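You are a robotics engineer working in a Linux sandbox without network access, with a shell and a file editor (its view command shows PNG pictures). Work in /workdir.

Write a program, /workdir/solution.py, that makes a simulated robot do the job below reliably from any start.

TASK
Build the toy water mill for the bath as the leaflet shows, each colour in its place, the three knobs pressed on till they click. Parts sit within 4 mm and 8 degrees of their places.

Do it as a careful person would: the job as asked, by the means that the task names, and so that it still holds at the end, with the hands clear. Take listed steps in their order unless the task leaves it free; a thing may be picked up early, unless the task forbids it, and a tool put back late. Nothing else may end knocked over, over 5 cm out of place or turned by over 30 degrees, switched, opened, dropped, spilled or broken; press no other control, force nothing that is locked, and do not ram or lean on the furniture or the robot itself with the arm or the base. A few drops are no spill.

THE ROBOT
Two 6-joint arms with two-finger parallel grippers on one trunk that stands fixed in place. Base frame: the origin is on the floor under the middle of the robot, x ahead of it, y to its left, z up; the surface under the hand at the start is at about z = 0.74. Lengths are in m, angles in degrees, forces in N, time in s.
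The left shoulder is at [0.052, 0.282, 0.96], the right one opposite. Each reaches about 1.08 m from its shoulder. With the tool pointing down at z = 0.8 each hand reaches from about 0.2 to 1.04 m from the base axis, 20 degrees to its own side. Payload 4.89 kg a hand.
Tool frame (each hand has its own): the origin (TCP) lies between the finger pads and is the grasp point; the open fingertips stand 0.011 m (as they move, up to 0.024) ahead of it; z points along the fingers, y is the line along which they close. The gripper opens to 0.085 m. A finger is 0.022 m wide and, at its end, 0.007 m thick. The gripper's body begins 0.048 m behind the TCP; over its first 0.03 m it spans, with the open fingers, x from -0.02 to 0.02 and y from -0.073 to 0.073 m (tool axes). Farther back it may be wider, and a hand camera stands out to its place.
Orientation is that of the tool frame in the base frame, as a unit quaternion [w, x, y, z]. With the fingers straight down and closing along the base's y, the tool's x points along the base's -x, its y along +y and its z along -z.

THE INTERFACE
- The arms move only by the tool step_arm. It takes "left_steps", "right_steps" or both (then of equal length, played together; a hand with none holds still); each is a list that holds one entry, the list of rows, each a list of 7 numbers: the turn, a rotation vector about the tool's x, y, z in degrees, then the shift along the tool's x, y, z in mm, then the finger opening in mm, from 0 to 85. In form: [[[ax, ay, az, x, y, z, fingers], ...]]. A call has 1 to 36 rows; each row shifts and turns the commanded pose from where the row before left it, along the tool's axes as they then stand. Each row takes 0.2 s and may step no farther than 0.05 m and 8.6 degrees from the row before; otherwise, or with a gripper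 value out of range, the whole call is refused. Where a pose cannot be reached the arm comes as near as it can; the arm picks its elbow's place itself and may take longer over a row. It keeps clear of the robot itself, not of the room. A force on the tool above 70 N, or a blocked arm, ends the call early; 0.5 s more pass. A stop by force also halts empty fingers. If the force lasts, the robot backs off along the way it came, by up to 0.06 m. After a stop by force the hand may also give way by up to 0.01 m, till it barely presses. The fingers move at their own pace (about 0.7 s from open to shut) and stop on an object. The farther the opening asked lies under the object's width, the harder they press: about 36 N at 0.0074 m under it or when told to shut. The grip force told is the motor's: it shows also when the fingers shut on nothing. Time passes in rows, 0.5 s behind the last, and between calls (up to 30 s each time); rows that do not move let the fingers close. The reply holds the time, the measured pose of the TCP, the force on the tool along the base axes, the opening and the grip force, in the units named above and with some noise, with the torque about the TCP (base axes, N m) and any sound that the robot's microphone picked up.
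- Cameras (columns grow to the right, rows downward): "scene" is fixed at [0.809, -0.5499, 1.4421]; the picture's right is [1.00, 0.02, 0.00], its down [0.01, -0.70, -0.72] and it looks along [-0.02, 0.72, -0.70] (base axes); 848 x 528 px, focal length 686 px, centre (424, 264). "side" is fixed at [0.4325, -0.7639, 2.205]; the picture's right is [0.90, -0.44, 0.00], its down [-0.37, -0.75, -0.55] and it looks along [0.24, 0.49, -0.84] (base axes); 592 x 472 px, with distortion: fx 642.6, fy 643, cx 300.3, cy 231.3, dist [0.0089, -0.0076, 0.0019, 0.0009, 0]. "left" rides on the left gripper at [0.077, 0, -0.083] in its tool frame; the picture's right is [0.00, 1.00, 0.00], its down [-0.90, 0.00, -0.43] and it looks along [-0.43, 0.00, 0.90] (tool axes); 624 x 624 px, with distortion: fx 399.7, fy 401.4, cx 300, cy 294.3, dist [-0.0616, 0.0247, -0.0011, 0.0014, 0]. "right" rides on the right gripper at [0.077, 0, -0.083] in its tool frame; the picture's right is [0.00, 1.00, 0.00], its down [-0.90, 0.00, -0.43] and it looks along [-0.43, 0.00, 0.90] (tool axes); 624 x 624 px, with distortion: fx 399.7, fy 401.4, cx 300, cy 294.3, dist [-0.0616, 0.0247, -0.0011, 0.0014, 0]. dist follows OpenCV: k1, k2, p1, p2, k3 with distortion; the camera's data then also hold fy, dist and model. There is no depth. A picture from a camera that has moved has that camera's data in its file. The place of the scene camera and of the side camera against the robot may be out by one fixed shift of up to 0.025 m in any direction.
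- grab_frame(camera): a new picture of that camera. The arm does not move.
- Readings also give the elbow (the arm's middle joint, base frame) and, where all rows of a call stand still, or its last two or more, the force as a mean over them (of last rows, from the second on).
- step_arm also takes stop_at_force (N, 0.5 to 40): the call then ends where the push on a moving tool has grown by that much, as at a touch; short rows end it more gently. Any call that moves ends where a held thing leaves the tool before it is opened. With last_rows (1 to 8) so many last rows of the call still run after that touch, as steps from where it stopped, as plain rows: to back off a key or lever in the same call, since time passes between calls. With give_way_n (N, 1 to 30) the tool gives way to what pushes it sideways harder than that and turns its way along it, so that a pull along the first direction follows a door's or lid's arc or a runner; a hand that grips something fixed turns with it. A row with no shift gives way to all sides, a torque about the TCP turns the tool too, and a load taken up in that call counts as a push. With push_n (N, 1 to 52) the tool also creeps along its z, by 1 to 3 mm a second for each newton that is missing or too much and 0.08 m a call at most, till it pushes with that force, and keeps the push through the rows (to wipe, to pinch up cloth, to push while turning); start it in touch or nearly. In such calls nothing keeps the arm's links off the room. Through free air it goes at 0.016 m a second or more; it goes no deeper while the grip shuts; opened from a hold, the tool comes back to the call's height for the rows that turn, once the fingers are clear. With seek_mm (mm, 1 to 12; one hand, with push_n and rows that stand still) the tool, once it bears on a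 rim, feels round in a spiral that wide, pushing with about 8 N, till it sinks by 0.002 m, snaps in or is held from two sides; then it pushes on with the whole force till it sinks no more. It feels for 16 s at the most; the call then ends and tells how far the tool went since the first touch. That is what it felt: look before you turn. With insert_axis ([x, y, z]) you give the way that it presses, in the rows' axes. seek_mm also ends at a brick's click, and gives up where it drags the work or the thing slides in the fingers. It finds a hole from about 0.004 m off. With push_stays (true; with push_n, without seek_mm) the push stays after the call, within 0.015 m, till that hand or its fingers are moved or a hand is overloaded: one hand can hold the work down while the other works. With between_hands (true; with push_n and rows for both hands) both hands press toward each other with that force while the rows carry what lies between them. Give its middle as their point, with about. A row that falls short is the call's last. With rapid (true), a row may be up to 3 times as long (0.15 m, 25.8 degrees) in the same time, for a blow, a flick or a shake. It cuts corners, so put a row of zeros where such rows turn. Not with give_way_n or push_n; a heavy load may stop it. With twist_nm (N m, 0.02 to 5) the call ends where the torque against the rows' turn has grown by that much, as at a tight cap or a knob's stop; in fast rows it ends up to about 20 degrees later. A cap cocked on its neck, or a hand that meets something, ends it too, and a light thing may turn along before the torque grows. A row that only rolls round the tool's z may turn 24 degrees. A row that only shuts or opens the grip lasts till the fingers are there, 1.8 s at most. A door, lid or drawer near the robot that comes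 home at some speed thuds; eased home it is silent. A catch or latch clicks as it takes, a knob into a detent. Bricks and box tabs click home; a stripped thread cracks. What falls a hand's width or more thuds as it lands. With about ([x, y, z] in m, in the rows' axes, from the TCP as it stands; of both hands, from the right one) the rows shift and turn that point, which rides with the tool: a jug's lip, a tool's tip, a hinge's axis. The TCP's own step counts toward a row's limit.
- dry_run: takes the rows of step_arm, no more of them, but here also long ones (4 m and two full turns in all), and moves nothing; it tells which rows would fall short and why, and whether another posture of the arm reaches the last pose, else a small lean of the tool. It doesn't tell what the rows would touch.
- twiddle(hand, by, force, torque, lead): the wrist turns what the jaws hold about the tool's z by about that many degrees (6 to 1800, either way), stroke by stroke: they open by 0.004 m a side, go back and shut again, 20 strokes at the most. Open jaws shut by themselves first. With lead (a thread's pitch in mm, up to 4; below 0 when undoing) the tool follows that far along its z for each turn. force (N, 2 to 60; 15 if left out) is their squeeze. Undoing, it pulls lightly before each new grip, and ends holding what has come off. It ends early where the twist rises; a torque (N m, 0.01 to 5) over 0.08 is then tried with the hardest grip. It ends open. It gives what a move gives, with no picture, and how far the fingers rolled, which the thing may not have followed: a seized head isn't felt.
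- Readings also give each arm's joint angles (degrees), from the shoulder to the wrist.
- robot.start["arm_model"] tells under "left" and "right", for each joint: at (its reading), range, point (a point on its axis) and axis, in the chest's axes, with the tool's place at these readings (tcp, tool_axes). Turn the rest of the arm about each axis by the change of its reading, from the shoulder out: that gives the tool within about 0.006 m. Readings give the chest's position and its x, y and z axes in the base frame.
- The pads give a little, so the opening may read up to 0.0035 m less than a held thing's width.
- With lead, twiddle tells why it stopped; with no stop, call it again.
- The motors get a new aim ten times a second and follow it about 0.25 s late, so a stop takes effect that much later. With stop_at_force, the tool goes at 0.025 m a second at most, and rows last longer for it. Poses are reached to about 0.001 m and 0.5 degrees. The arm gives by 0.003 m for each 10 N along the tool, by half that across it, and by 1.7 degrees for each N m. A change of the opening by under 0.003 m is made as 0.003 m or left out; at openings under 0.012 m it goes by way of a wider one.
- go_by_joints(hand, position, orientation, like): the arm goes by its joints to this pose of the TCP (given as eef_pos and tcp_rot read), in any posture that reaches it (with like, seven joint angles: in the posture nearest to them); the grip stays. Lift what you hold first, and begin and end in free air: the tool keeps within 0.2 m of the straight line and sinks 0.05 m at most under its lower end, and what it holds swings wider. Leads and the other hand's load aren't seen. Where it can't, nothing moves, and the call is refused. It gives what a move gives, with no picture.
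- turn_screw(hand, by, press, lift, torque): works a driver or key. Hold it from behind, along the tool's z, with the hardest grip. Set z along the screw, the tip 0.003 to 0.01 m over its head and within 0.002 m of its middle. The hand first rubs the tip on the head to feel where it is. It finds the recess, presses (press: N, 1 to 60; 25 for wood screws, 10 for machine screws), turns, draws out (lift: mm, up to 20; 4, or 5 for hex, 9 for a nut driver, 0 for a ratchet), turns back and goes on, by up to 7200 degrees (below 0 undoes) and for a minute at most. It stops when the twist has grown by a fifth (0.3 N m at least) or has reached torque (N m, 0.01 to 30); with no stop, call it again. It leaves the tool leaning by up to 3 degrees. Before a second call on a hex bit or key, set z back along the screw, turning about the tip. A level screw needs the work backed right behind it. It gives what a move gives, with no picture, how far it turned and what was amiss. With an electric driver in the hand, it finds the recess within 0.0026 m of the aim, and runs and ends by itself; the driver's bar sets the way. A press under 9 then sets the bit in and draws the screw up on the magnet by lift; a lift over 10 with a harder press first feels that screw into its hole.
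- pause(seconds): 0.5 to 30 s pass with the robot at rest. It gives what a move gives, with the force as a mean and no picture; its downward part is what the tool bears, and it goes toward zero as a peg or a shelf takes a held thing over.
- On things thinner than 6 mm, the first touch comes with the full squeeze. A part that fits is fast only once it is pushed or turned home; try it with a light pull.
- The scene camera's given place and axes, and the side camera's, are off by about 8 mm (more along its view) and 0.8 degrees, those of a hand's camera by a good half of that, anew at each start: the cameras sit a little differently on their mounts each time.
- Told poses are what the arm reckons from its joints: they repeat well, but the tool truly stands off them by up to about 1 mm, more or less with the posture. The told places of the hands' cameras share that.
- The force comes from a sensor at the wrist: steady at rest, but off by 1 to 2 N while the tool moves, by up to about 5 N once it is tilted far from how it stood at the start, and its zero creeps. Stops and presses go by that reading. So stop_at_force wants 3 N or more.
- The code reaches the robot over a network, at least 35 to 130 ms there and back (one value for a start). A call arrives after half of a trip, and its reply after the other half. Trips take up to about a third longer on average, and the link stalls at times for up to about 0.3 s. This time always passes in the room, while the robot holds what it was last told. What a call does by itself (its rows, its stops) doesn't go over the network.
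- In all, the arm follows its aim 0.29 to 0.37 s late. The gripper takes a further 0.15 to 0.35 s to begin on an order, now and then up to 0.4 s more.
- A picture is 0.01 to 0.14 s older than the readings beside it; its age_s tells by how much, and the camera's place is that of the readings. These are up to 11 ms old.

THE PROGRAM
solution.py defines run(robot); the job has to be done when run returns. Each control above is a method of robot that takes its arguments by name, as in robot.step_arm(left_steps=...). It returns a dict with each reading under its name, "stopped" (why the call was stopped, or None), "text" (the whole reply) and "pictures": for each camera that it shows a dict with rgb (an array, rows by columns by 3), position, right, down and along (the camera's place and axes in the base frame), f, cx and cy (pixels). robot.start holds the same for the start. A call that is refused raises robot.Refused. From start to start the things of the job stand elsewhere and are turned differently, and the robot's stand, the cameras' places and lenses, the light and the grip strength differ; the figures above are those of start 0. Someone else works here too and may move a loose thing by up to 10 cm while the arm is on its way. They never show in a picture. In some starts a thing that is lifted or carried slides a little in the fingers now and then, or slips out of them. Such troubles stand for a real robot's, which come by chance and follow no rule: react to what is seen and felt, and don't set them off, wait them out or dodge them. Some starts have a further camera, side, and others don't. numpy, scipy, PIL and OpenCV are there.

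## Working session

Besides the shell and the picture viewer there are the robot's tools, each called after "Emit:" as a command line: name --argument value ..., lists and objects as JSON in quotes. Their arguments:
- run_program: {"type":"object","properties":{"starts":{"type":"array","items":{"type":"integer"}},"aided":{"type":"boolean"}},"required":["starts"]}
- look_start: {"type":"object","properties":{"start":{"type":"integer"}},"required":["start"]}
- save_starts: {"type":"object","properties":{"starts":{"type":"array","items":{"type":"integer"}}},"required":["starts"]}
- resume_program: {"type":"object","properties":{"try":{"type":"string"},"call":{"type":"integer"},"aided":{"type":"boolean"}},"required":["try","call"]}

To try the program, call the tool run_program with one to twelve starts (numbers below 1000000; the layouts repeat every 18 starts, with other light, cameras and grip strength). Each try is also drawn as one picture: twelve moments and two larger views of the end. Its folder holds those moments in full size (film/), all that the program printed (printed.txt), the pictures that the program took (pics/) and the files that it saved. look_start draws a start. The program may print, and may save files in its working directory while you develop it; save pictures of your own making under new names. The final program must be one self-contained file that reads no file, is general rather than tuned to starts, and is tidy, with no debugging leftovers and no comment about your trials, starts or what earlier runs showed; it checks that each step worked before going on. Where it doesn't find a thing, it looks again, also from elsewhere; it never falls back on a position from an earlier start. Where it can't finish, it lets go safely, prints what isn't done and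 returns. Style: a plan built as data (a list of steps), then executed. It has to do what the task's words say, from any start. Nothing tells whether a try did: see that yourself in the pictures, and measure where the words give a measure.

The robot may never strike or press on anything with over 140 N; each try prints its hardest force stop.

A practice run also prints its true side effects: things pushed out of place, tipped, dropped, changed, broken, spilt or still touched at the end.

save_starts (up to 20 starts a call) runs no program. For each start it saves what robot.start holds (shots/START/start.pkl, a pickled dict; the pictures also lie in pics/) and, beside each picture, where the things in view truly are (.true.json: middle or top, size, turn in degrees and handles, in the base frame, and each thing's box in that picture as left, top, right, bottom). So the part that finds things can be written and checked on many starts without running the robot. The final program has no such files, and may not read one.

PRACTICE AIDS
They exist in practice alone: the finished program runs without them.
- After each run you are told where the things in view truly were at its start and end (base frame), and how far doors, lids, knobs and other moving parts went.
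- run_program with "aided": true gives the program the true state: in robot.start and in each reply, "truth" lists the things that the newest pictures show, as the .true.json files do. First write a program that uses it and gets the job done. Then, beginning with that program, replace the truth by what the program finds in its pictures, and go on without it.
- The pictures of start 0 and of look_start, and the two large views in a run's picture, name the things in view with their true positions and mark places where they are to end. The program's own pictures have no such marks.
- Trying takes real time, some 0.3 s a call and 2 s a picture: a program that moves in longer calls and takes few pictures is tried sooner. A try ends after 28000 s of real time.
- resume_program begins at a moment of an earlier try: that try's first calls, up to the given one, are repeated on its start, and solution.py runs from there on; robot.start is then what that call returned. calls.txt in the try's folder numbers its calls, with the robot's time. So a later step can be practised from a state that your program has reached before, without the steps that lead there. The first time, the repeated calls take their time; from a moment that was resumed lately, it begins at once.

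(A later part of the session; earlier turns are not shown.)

Emit:
run_program --starts '[14,17,3,5,8,9]' --aided true

```text
start 14: the program ran to its end; ended at 1343 s after 457 calls; force stops 0; side effects: none; picture: runs/014_start14/film.png
truly, at the start (base frame, m): water mill base middle [0.872, 0.157, 0.768], turned -90.0 degrees; orange mill pillar middle [0.869, 0.376, 0.789], turned -81.0 degrees; green mill pillar middle [0.905, -0.063, 0.786], turned -104.0 degrees; orange mill pillar middle [0.902, 0.328, 0.789], turned -70.0 degrees; green mill pillar middle [0.843, -0.048, 0.786], turned -109.0 degrees; purple mill pillar middle [0.924, 0.424, 0.794], turned -123.0 degrees; red paddle wheel middle [0.845, 0.474, 0.766], turned -99.0 degrees; yellow paddle wheel middle [0.675, 0.342, 0.766], turned -102.0 degrees; pink paddle wheel middle [0.845, -0.177, 0.766], turned -98.0 degrees; long mill bridge middle [0.67, 0.148, 0.765], turned -80.0 degrees; short mill bridge middle [0.652, -0.067, 0.744], turned -88.0 degrees; mill spinner middle [0.763, -0.032, 0.747], turned -87.0 degrees; small mill funnel middle [0.76, -0.11, 0.758], turned -100.0 degrees; large mill funnel middle [0.761, 0.344, 0.762], turned -95.0 degrees; mill sieve middle [0.709, 0.465, 0.753], turned -85.0 degrees; toy buoy middle [0.749, 0.051, 0.763], turned -89.0 degrees
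truly, at the end (base frame, m): water mill base middle [0.872, 0.158, 0.768], turned -90.0 degrees; orange mill pillar middle [0.872, 0.159, 0.803], turned -154.0 degrees; green mill pillar middle [0.905, -0.063, 0.786], turned -104.0 degrees; orange mill pillar middle [0.872, 0.258, 0.803], turned -81.0 degrees; green mill pillar middle [0.843, -0.048, 0.786], turned -109.0 degrees; purple mill pillar middle [0.871, 0.058, 0.808], turned 148.0 degrees; red paddle wheel middle [0.872, 0.208, 0.788], turned -90.0 degrees; yellow paddle wheel middle [0.871, 0.108, 0.788], turned -90.0 degrees; pink paddle wheel middle [0.835, -0.224, 0.766], turned -101.0 degrees; long mill bridge middle [0.872, 0.159, 0.853], turned -90.0 degrees; short mill bridge middle [0.652, -0.067, 0.744], turned -88.0 degrees; mill spinner middle [0.763, -0.032, 0.747], turned -87.0 degrees; small mill funnel middle [0.763, -0.089, 0.758], turned -149.0 degrees; large mill funnel middle [0.761, 0.344, 0.762], turned -95.0 degrees; mill sieve middle [0.709, 0.465, 0.753], turned -85.0 degrees; toy buoy middle [0.827, 0.07, 0.778], turned -72.0 degrees
Trouble: the left hand was stopped on its way
Trouble: there is no room to set the pink wheel down
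Trouble: the pink wheel isn't where it was
Trouble: the pink wheel isn't where it was
Trouble: the pink wheel isn't where it was
Trouble: the pink wheel isn't where it was
Trouble: the pink wheel isn't where it was
Trouble: the pink wheel isn't where it was
Trouble: the pink wheel isn't where it was
Trouble: the pink wheel isn't where it was
Not done: pink wheel, spinner, small funnel, red knob, left green pillar, middle green pillar, short bridge, left white knob, middle white knob, large funnel, sieve
real 1189

start 17: the program ran to its end; ended at 1274 s after 464 calls; force stops 0; side effects: wm wheel pink on the floor; picture: runs/014_start17/film.png
truly, at the start (base frame, m): water mill base middle [0.86, 0.158, 0.768], turned -91.0 degrees; orange mill pillar middle [0.871, 0.33, 0.789], turned -113.0 degrees; green mill pillar middle [0.91, -0.028, 0.786], turned -77.0 degrees; orange mill pillar middle [0.994, 0.353, 0.789], turned -125.0 degrees; green mill pillar middle [0.86, -0.037, 0.786], turned -75.0 degrees; purple mill pillar middle [0.936, 0.401, 0.794], turned -120.0 degrees; red paddle wheel middle [0.822, 0.436, 0.766], turned -88.0 degrees; yellow paddle wheel middle [0.687, 0.35, 0.766], turned -103.0 degrees; pink paddle wheel middle [0.903, -0.12, 0.766], turned -89.0 degrees; long mill bridge middle [0.656, 0.174, 0.765], turned -93.0 degrees; short mill bridge middle [0.694, -0.108, 0.744], turned -87.0 degrees; mill spinner middle [0.74, 0.018, 0.747], turned -98.0 degrees; small mill funnel middle [0.781, -0.137, 0.758], turned -91.0 degrees; large mill funnel middle [0.784, 0.351, 0.762], turned -84.0 degrees; mill sieve middle [0.681, 0.446, 0.753], turned -55.0 degrees; toy buoy middle [0.717, 0.127, 0.763], turned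 -86.0 degrees
truly, at the end (base frame, m): water mill base middle [0.86, 0.158, 0.768], turned -91.0 degrees; orange mill pillar middle [0.861, 0.258, 0.803], turned -150.0 degrees; green mill pillar middle [0.66, 0.1, 0.786], turned -76.0 degrees; orange mill pillar middle [0.86, 0.159, 0.803], turned 175.0 degrees; green mill pillar middle [0.86, -0.037, 0.786], turned -75.0 degrees; purple mill pillar middle [0.858, 0.058, 0.808], turned 154.0 degrees; red paddle wheel middle [0.86, 0.208, 0.788], turned -91.0 degrees; yellow paddle wheel middle [0.859, 0.108, 0.788], turned -91.0 degrees; pink paddle wheel middle [0.611, 0.361, 0.026], turned 99.0 degrees; long mill bridge middle [0.859, 0.158, 0.853], turned -91.0 degrees; short mill bridge middle [0.694, -0.108, 0.744], turned -87.0 degrees; mill spinner middle [0.74, 0.018, 0.747], turned -98.0 degrees; small mill funnel middle [0.781, -0.137, 0.758], turned -91.0 degrees; large mill funnel middle [0.784, 0.351, 0.762], turned -84.0 degrees; mill sieve middle [0.681, 0.446, 0.753], turned -55.0 degrees; toy buoy middle [0.814, 0.071, 0.778], turned -92.0 degrees
Trouble: the long bridge slipped out of the fingers
Trouble: the pink wheel slipped out of the fingers
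Trouble: the pink wheel couldn't be grasped as it lay
Trouble: the pink wheel couldn't be grasped as it lay
Trouble: the pink wheel slipped out of the fingers
Trouble: no pink wheel is found
Trouble: no pink wheel is found
Trouble: no pink wheel is found
Trouble: no pink wheel is found
Trouble: no pink wheel is found
Trouble: no pink wheel is found
Not done: pink wheel, spinner, small funnel, red knob, left green pillar, middle green pillar, short bridge, left white knob, middle white knob, large funnel, sieve
real 1116

start 3: the program ran to its end; ended at 2103 s after 769 calls; force stops 0; side effects: none; picture: runs/014_start3/film.png
truly, at the start (base frame, m): water mill base middle [0.894, 0.134, 0.768], turned -91.0 degrees; orange mill pillar middle [0.837, 0.352, 0.789], turned -87.0 degrees; green mill pillar middle [0.928, -0.047, 0.786], turned -98.0 degrees; orange mill pillar middle [0.901, 0.303, 0.789], turned -92.0 degrees; green mill pillar middle [0.875, -0.054, 0.786], turned -88.0 degrees; purple mill pillar middle [0.965, 0.375, 0.794], turned -89.0 degrees; red paddle wheel middle [0.873, 0.455, 0.766], turned -110.0 degrees; yellow paddle wheel middle [0.657, 0.324, 0.766], turned -76.0 degrees; pink paddle wheel middle [0.985, -0.144, 0.766], turned -90.0 degrees; long mill bridge middle [0.669, 0.141, 0.765], turned -76.0 degrees; short mill bridge middle [0.677, -0.127, 0.744], turned -102.0 degrees; mill spinner middle [0.815, -0.052, 0.747], turned -90.0 degrees; small mill funnel middle [0.785, -0.131, 0.758], turned -113.0 degrees; large mill funnel middle [0.776, 0.305, 0.762], turned -76.0 degrees; mill sieve middle [0.788, 0.456, 0.753], turned -111.0 degrees; toy buoy middle [0.766, 0.023, 0.763], turned -84.0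 degrees
truly, at the end (base frame, m): water mill base middle [0.893, 0.136, 0.768], turned -91.0 degrees; orange mill pillar middle [0.893, 0.136, 0.803], turned -166.0 degrees; green mill pillar middle [0.893, 0.136, 0.882], turned 88.0 degrees; orange mill pillar middle [0.896, 0.236, 0.803], turned -141.0 degrees; green mill pillar middle [0.896, 0.236, 0.882], turned -152.0 degrees; purple mill pillar middle [0.891, 0.036, 0.808], turned -154.0 degrees; red paddle wheel middle [0.894, 0.185, 0.788], turned -91.0 degrees; yellow paddle wheel middle [0.892, 0.086, 0.788], turned -92.0 degrees; pink paddle wheel middle [0.895, 0.186, 0.87], turned -92.0 degrees; long mill bridge middle [0.894, 0.135, 0.853], turned -92.0 degrees; short mill bridge middle [0.894, 0.186, 0.914], turned -92.0 degrees; mill spinner middle [0.891, 0.036, 0.843], turned -92.0 degrees; small mill funnel middle [0.892, 0.085, 0.846], turned -144.0 degrees; large mill funnel middle [0.776, 0.305, 0.762], turned -76.0 degrees; mill sieve middle [0.788, 0.456, 0.753], turned -111.0 degrees; toy buoy middle [0.846, 0.049, 0.778], turned -73.0 degrees
Trouble: the left hand was stopped on its way
Trouble: the pink wheel slipped out of the fingers
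Trouble: the pink wheel couldn't be grasped as it lay
Trouble: the green pillar couldn't be grasped as it lay
Trouble: the green pillar couldn't be grasped as it lay
Trouble: the white knob slipped out of the fingers
Trouble: the white knob slipped out of the fingers
Trouble: the middle white knob doesn't go into its place
Trouble: the white knob slipped out of the fingers
Trouble: the white knob couldn't be grasped as it lay
Trouble: the white knob couldn't be grasped as it lay
Trouble: the white knob couldn't be grasped as it lay
Trouble: the white knob couldn't be grasped as it lay
Trouble: the white knob couldn't be grasped as it lay
Trouble: the white knob couldn't be grasped as it lay
Trouble: the white knob couldn't be grasped as it lay
Not done: middle white knob, large funnel, sieve
real 1949

start 5: the program ran to its end; ended at 1329 s after 555 calls; force stops 0; side effects: none; picture: runs/014_start5/film.png
truly, at the start (base frame, m): water mill base middle [0.908, 0.146, 0.768], turned -81.0 degrees; orange mill pillar middle [0.855, 0.343, 0.789], turned -129.0 degrees; green mill pillar middle [0.941, -0.062, 0.786], turned -78.0 degrees; orange mill pillar middle [0.988, 0.33, 0.789], turned -123.0 degrees; green mill pillar middle [0.831, -0.054, 0.786], turned -95.0 degrees; purple mill pillar middle [0.985, 0.418, 0.794], turned -122.0 degrees; red paddle wheel middle [0.893, 0.479, 0.766], turned -89.0 degrees; yellow paddle wheel middle [0.694, 0.32, 0.766], turned -76.0 degrees; pink paddle wheel middle [0.928, -0.168, 0.766], turned -95.0 degrees; long mill bridge middle [0.685, 0.146, 0.765], turned -91.0 degrees; short mill bridge middle [0.694, -0.105, 0.744], turned -102.0 degrees; mill spinner middle [0.775, -0.035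, 0.747], turned -90.0 degrees; small mill funnel middle [0.842, -0.136, 0.758], turned -91.0 degrees; large mill funnel middle [0.779, 0.361, 0.762], turned -79.0 degrees; mill sieve middle [0.641, 0.434, 0.753], turned -97.0 degrees; toy buoy middle [0.744, 0.037, 0.763], turned -91.0 degrees
truly, at the end (base frame, m): water mill base middle [0.908, 0.147, 0.768], turned -81.0 degrees; orange mill pillar middle [0.892, 0.246, 0.803], turned -164.0 degrees; green mill pillar middle [0.893, 0.246, 0.882], turned -117.0 degrees; orange mill pillar middle [0.908, 0.147, 0.803], turned 168.0 degrees; green mill pillar middle [0.908, 0.147, 0.882], turned -128.0 degrees; purple mill pillar middle [0.923, 0.048, 0.808], turned -48.0 degrees; red paddle wheel middle [0.9, 0.196, 0.788], turned -81.0 degrees; yellow paddle wheel middle [0.915, 0.097, 0.788], turned -81.0 degrees; pink paddle wheel middle [0.9, 0.196, 0.87], turned 99.0 degrees; long mill bridge middle [0.908, 0.146, 0.853], turned -81.0 degrees; short mill bridge middle [0.9, 0.196, 0.914], turned -81.0 degrees; mill spinner middle [0.924, 0.047, 0.843], turned -81.0 degrees; small mill funnel middle [0.916, 0.096, 0.846], turned -99.0 degrees; large mill funnel middle [0.9, 0.196, 0.932], turned 173.0 degrees; mill sieve middle [0.9, 0.196, 0.957], turned -119.0 degrees; toy buoy middle [0.878, 0.053, 0.778], turned -73.0 degrees
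Trouble: the left hand was stopped on its way
Trouble: the purple pillar slipped out of the fingers
Trouble: the pink wheel slipped out of the fingers
Trouble: the pink wheel couldn't be grasped as it lay
Trouble: the pink wheel slipped out of the fingers
Trouble: the spinner slipped out of the fingers
Trouble: the large funnel slipped out of the fingers
The water mill is built.
real 1245

start 8: the program ran to its end; ended at 1362 s after 542 calls; force stops 0; side effects: none; picture: runs/014_start8/film.png
truly, at the start (base frame, m): water mill base middle [0.911, 0.152, 0.768], turned -81.0 degrees; orange mill pillar middle [0.834, 0.375, 0.789], turned -83.0 degrees; green mill pillar middle [0.974, -0.058, 0.786], turned -68.0 degrees; orange mill pillar middle [1.026, 0.28, 0.789], turned -75.0 degrees; green mill pillar middle [0.855, -0.052, 0.786], turned -113.0 degrees; purple mill pillar middle [0.944, 0.431, 0.794], turned -84.0 degrees; red paddle wheel middle [0.82, 0.473, 0.766], turned -115.0 degrees; yellow paddle wheel middle [0.646, 0.367, 0.766], turned -87.0 degrees; pink paddle wheel middle [0.92, -0.139, 0.766], turned -121.0 degrees; long mill bridge middle [0.675, 0.178, 0.765], turned -96.0 degrees; short mill bridge middle [0.673, -0.078, 0.744], turned -98.0 degrees; mill spinner middle [0.774, -0.061, 0.747], turned -105.0 degrees; small mill funnel middle [0.76, -0.137, 0.758], turned -87.0 degrees; large mill funnel middle [0.766, 0.316, 0.762], turned -85.0 degrees; mill sieve middle [0.695, 0.459, 0.753], turned -63.0 degrees; toy buoy middle [0.779, 0.065, 0.763], turned -66.0 degrees
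truly, at the end (base frame, m): water mill base middle [0.911, 0.152, 0.768], turned -82.0 degrees; orange mill pillar middle [0.911, 0.152, 0.803], turned 166.0 degrees; green mill pillar middle [0.911, 0.151, 0.882], turned -42.0 degrees; orange mill pillar middle [0.896, 0.251, 0.803], turned -133.0 degrees; green mill pillar middle [0.896, 0.251, 0.882], turned -105.0 degrees; purple mill pillar middle [0.925, 0.053, 0.808], turned -115.0 degrees; red paddle wheel middle [0.903, 0.201, 0.788], turned -81.0 degrees; yellow paddle wheel middle [0.919, 0.103, 0.788], turned 99.0 degrees; pink paddle wheel middle [0.903, 0.201, 0.87], turned -82.0 degrees; long mill bridge middle [0.911, 0.152, 0.853], turned -82.0 degrees; short mill bridge middle [0.904, 0.201, 0.914], turned -82.0 degrees; mill spinner middle [0.925, 0.053, 0.843], turned -81.0 degrees; small mill funnel middle [0.918, 0.102, 0.846], turned -104.0 degrees; large mill funnel middle [0.904, 0.202, 0.932], turned -121.0 degrees; mill sieve middle [0.904, 0.202, 0.957], turned -7.0 degrees; toy buoy middle [0.88, 0.058, 0.778], turned 23.0 degrees
Trouble: the yellow wheel slipped out of the fingers
Trouble: the short bridge slipped out of the fingers
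Trouble: the large funnel slipped out of the fingers
Trouble: the large funnel isn't where it was
Trouble: the large funnel slipped out of the fingers
Trouble: the sieve slipped out of the fingers
The water mill is built.
real 1302

start 9: the program ran to its end; ended at 2547 s after 817 calls; force stops 0; side effects: none; picture: runs/014_start9/film.png
truly, at the start (base frame, m): water mill base middle [0.896, 0.136, 0.768], turned -90.0 degrees; orange mill pillar middle [0.854, 0.32, 0.789], turned -120.0 degrees; green mill pillar middle [0.904, -0.036, 0.786], turned -109.0 degrees; orange mill pillar middle [0.926, 0.379, 0.789], turned -54.0 degrees; green mill pillar middle [0.849, -0.04, 0.786], turned -102.0 degrees; purple mill pillar middle [1.014, 0.329, 0.794], turned -106.0 degrees; red paddle wheel middle [0.838, 0.442, 0.766], turned -70.0 degrees; yellow paddle wheel middle [0.678, 0.353, 0.766], turned -96.0 degrees; pink paddle wheel middle [0.895, -0.127, 0.766], turned -76.0 degrees; long mill bridge middle [0.667, 0.175, 0.765], turned -98.0 degrees; short mill bridge middle [0.687, -0.118, 0.744], turned -74.0 degrees; mill spinner middle [0.783, -0.034, 0.747], turned -82.0 degrees; small mill funnel middle [0.799, -0.107, 0.758], turned -101.0 degrees; large mill funnel middle [0.768, 0.326, 0.762], turned -101.0 degrees; mill sieve middle [0.758, 0.477, 0.753], turned -92.0 degrees; toy buoy middle [0.769, 0.035, 0.763], turned -104.0 degrees
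truly, at the end (base frame, m): water mill base middle [0.896, 0.136, 0.768], turned -90.0 degrees; orange mill pillar middle [0.896, 0.236, 0.803], turned -169.0 degrees; green mill pillar middle [0.904, -0.036, 0.786], turned -109.0 degrees; orange mill pillar middle [0.896, 0.136, 0.803], turned -110.0 degrees; green mill pillar middle [0.849, -0.04, 0.786], turned -102.0 degrees; purple mill pillar middle [0.897, 0.036, 0.808], turned -168.0 degrees; red paddle wheel middle [0.897, 0.185, 0.788], turned -90.0 degrees; yellow paddle wheel middle [0.897, 0.086, 0.788], turned -90.0 degrees; pink paddle wheel middle [0.897, 0.186, 0.87], turned -90.0 degrees; long mill bridge middle [0.897, 0.137, 0.853], turned -90.0 degrees; short mill bridge middle [0.687, -0.118, 0.744], turned -74.0 degrees; mill spinner middle [0.897, 0.037, 0.843], turned -89.0 degrees; small mill funnel middle [0.897, 0.087, 0.846], turned 60.0 degrees; large mill funnel middle [0.768, 0.326, 0.762], turned -101.0 degrees; mill sieve middle [0.758, 0.477, 0.753], turned -92.0 degrees; toy buoy middle [0.853, 0.047, 0.778], turned -91.0 degrees
Trouble: the buoy slipped out of the fingers
Trouble: the buoy isn't where it was
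Trouble: the buoy slipped out of the fingers
Trouble: the spinner slipped out of the fingers
Trouble: the small funnel slipped out of the fingers
Trouble: the red knob slipped out of the fingers
Trouble: the spinner isn't where it was
Trouble: the red knob isn't where it was
Trouble: the spinner isn't where it was
Trouble: the red knob isn't where it was
Trouble: the red knob isn't where it was
Trouble: the red knob isn't where it was
Trouble: the red knob isn't where it was
Trouble: the red knob isn't where it was
Trouble: the spinner isn't where it was
Trouble: the red knob isn't where it was
Trouble: the spinner isn't where it was
Trouble: the red knob isn't where it was
Trouble: the spinner isn't where it was
Trouble: the red knob isn't where it was
Not done: red knob, left green pillar, middle green pillar, short bridge, left white knob, middle white knob, large funnel, sieve
real 2010
```

```bash
cd /workdir; python3 dev/summ.py 014; wc -l src/*.py
```

```text
014_start14 rwhe:-1.6 ywhe:-1.4 buo:-0.3 lopil:-0.5 mopil:0.5 ppil:0.0 lbri:-0.6 pwhe 
  DROP pink wheel at [ 842.9 -176.4  794.1] 
   !Trouble: the left hand was stopped on its way
   [put] [put] [put] [put] [put] 
   !Trouble: there is no room to set the pink wheel down
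   [put] [put] 
   !Trouble: the pink wheel isn't where it was
   
   !Trouble: the pink wheel isn't where it was
   
   !Trouble: the pink wheel isn't where it was
   
   !Trouble: the pink wheel isn't where it was
   
   !Trouble: the pink wheel isn't where it was
   
   !Trouble: the pink wheel isn't where it was
   
   !Trouble: the pink wheel isn't where it was
   
   !Trouble: the pink wheel isn't where it was
   
   !Not done: pink wheel, spinner, small funnel, red knob, left green pillar, middle green pil
  
014_start17 rwhe:-0.6 ywhe:-1.1 buo:0.1 lopil:-0.4 mopil:0.0 ppil:-0.5 lbri 
  DROP long bridge at [859.4 198.9 905. ] 
   !Trouble: the long bridge slipped out of the fingers
   pwhe 
  DROP pink wheel at [ 900.  -120.2  833.7] 
   !Trouble: the pink wheel slipped out of the fingers
   MAKE_WAY [put] 
   !Trouble: the pink wheel couldn't be grasped as it lay
   MAKE_WAY SHOVE 
   !Trouble: the pink wheel couldn't be grasped as it lay
   [put] 
  DROP pink wheel at [759.8  97.4 822.2] 
   !Trouble: the pink wheel slipped out of the fingers
   
   !Trouble: no pink wheel is found
   
   !Trouble: no pink wheel is found
   
   !Trouble: no pink wheel is found
   
   !Trouble: no pink wheel is found
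   
   !Trouble: no pink wheel is found
   
   !Trouble: no pink wheel is found
   
   !Not done: pink wheel, spinner, small funnel, red knob, left green pillar, middle green pil
  
014_start3 rwhe:-1.3 ywhe:-1.3 buo:-0.1 lopil:-0.2 mopil:-0.3 ppil:-0.7 lbri 
  DROP long bridge at [658.3 180.2 786.1] 
   !Trouble: the left hand was stopped on its way
   [put] [slid -23. 0.27] lbri:-0.6 [put] 
  DROP pink wheel at [ 922.1 -106.5  874.9] 
   !Trouble: the pink wheel slipped out of the fingers
   MAKE_WAY SHOVE 
   !Trouble: the pink wheel couldn't be grasped as it lay
   [put] pwhe:-0.6 spi:-0.7 sfun:0.2 rkno:1.9 <snap> MAKE_WAY [put] 
  DROP green pillar at [749.1  24.9 814. ] 
   !Trouble: the green pillar couldn't be grasped as it lay
   lgpil:-0.1 MAKE_WAY SHOVE 
   !Trouble: the green pillar couldn't be grasped as it lay
   [put] [put] 
  DROP green pillar at [ 837.8 -129.8  819.1] mgpil:-0.5 sbri:-0.5 lwkno 
  DROP white knob at [893.1 235.7 964.8] 
   !Trouble: the white knob slipped out of the fingers
   <snap> mwkno 
  DROP white knob:<thud> at [818.6 137.1 936.5] 
   !Trouble: the white knob slipped out of the fingers
   mwkno:17.2,17.1,17.0,17.4,17.0,17.0 
   !Trouble: the middle white knob doesn't go into its place
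   [put] mwkno 
  DROP white knob:<thud> at [864.8 149.1 975.6] 
   !Trouble: the white knob slipped out of the fingers
   MAKE_WAY SHOVE 
   !Trouble: the white knob couldn't be grasped as it lay
   MAKE_WAY SHOVE 
   !Trouble: the white knob couldn't be grasped as it lay
   MAKE_WAY SHOVE 
   !Trouble: the white knob couldn't be grasped as it lay
   MAKE_WAY SHOVE 
   !Trouble: the white knob couldn't be grasped as it lay
   MAKE_WAY SHOVE 
   !Trouble: the white knob couldn't be grasped as it lay
   MAKE_WAY SHOVE 
   !Trouble: the white knob couldn't be grasped as it lay
   MAKE_WAY SHOVE 
   !Trouble: the white knob couldn't be grasped as it lay
   
   !Not done: middle white knob, large funnel, sieve
  
014_start5 rwhe:-1.1 ywhe:-0.7 buo:-0.4 lopil:-0.1 mopil:-0.6 ppil 
  DROP purple pillar at [983.7 417.2 829.6] 
   !Trouble: the left hand was stopped on its way
   [put] [slid -13.41 -1.64] ppil 
  DROP purple pillar at [936.2 166.6 927.5] 
   !Trouble: the purple pillar slipped out of the fingers
   ppil:-0.1 lbri:0.0 [put] 
  DROP pink wheel at [869.8 -89.9 858.4] 
   !Trouble: the pink wheel slipped out of the fingers
   MAKE_WAY [put] 
   !Trouble: the pink wheel couldn't be grasped as it lay
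   [put] [slid -2.82 -0.55] pwhe 
  DROP pink wheel at [764.3  53.6 816.3] 
   !Trouble: the pink wheel slipped out of the fingers
   pwhe:-1.1 spi 
  DROP spinner at [918.3  47.  891.5] 
   !Trouble: the spinner slipped out of the fingers
   sfun:0.3 rkno:2.1 <snap> lgpil:-0.1 mgpil:[slid -2.71 -0.22],0.4 sbri:[slid -3.65 0.06],-0.1 lwkno:1.8 <snap> mwkno:1.9 <snap> lfun 
  DROP large funnel:<thud> at [900.2 195.9 982.6] 
   !Trouble: the large funnel slipped out of the fingers
   lfun:-0.2 sie:0.5
014_start8 rwhe:-1.2 ywhe 
  DROP yellow wheel at [727.7 285.1 835.9] 
   !Trouble: the yellow wheel slipped out of the fingers
   ywhe:-0.4 buo:0.2 lopil:-0.4 mopil:-0.1 ppil:-0.1 lbri:-0.2 pwhe:-1.0 spi:0.0 sfun:0.4 rkno:1.9 <snap> lgpil:0.0 mgpil:-0.5 sbri 
  DROP short bridge at [781.5  56.1 805.2] 
   !Trouble: the short bridge slipped out of the fingers
   sbri:-0.5 lwkno:1.5 <snap> mwkno:1.6 <snap> [put] lfun 
  DROP large funnel at [735.5   2.2 793.2] 
   !Trouble: the large funnel slipped out of the fingers
   <thud> [put] 
   !Trouble: the large funnel isn't where it was
   lfun 
  DROP large funnel at [637.5   8.2 793.6] 
   !Trouble: the large funnel slipped out of the fingers
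   lfun:-0.2 sie 
  DROP sieve:<thud> at [833.3 284.6 976.4] 
   !Trouble: the sieve slipped out of the fingers
   sie:0.2
014_start9 rwhe:-0.9 ywhe:-0.7 buo 
  DROP buoy at [841.2  45.2 823.8] 
   !Trouble: the buoy slipped out of the fingers
   [put] 
   !Trouble: the buoy isn't where it was
   buo 
  DROP buoy at [850.8  46.2 802.5] 
   !Trouble: the buoy slipped out of the fingers
   lopil 
  DROP orange pillar at [895.4 237.2 850.3]:[slid -13.96 1.33],14.0,[slid -12.34 -0.17],1.6 mopil:-0.3 ppil:-0.3 lbri:-0.2 pwhe:-0.5 spi 
  DROP spinner at [781.5 -34.  804.2] 
   !Trouble: the spinner slipped out of the fingers
   spi:-0.2 sfun 
  DROP small funnel at [ 797.3 -106.1  817.1] 
   !Trouble: the small funnel slipped out of the fingers
   sfun:0.8 rkno 
  DROP red knob at [893.   39.1 910.3] 
   !Trouble: the red knob slipped out of the fingers
   
   !Trouble: the spinner isn't where it was
   
   !Trouble: the red knob isn't where it was
   
   !Trouble: the spinner isn't where it was
   
   !Trouble: the red knob isn't where it was
   
   !Trouble: the red knob isn't where it was
   
   !Trouble: the red knob isn't where it was
   
   !Trouble: the red knob isn't where it was
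   
   !Trouble: the red knob isn't where it was
   
   !Trouble: the spinner isn't where it was
   
   !Trouble: the red knob isn't where it was
   
   !Trouble: the spinner isn't where it was
   
   !Trouble: the red knob isn't where it was
   
   !Trouble: the spinner isn't where it was
   
   !Trouble: the red knob isn't where it was
   
   !Not done: red knob, left green pillar, middle green pillar, short bridge, left white knob,
  
   192 src/10_geometry.py
   247 src/15_parts.py
    72 src/20_hand.py
   244 src/30_vision.py
   230 src/40_search.py
   140 src/50_arm.py
   329 src/60_planning.py
   631 src/70_job.py
  2085 total
```

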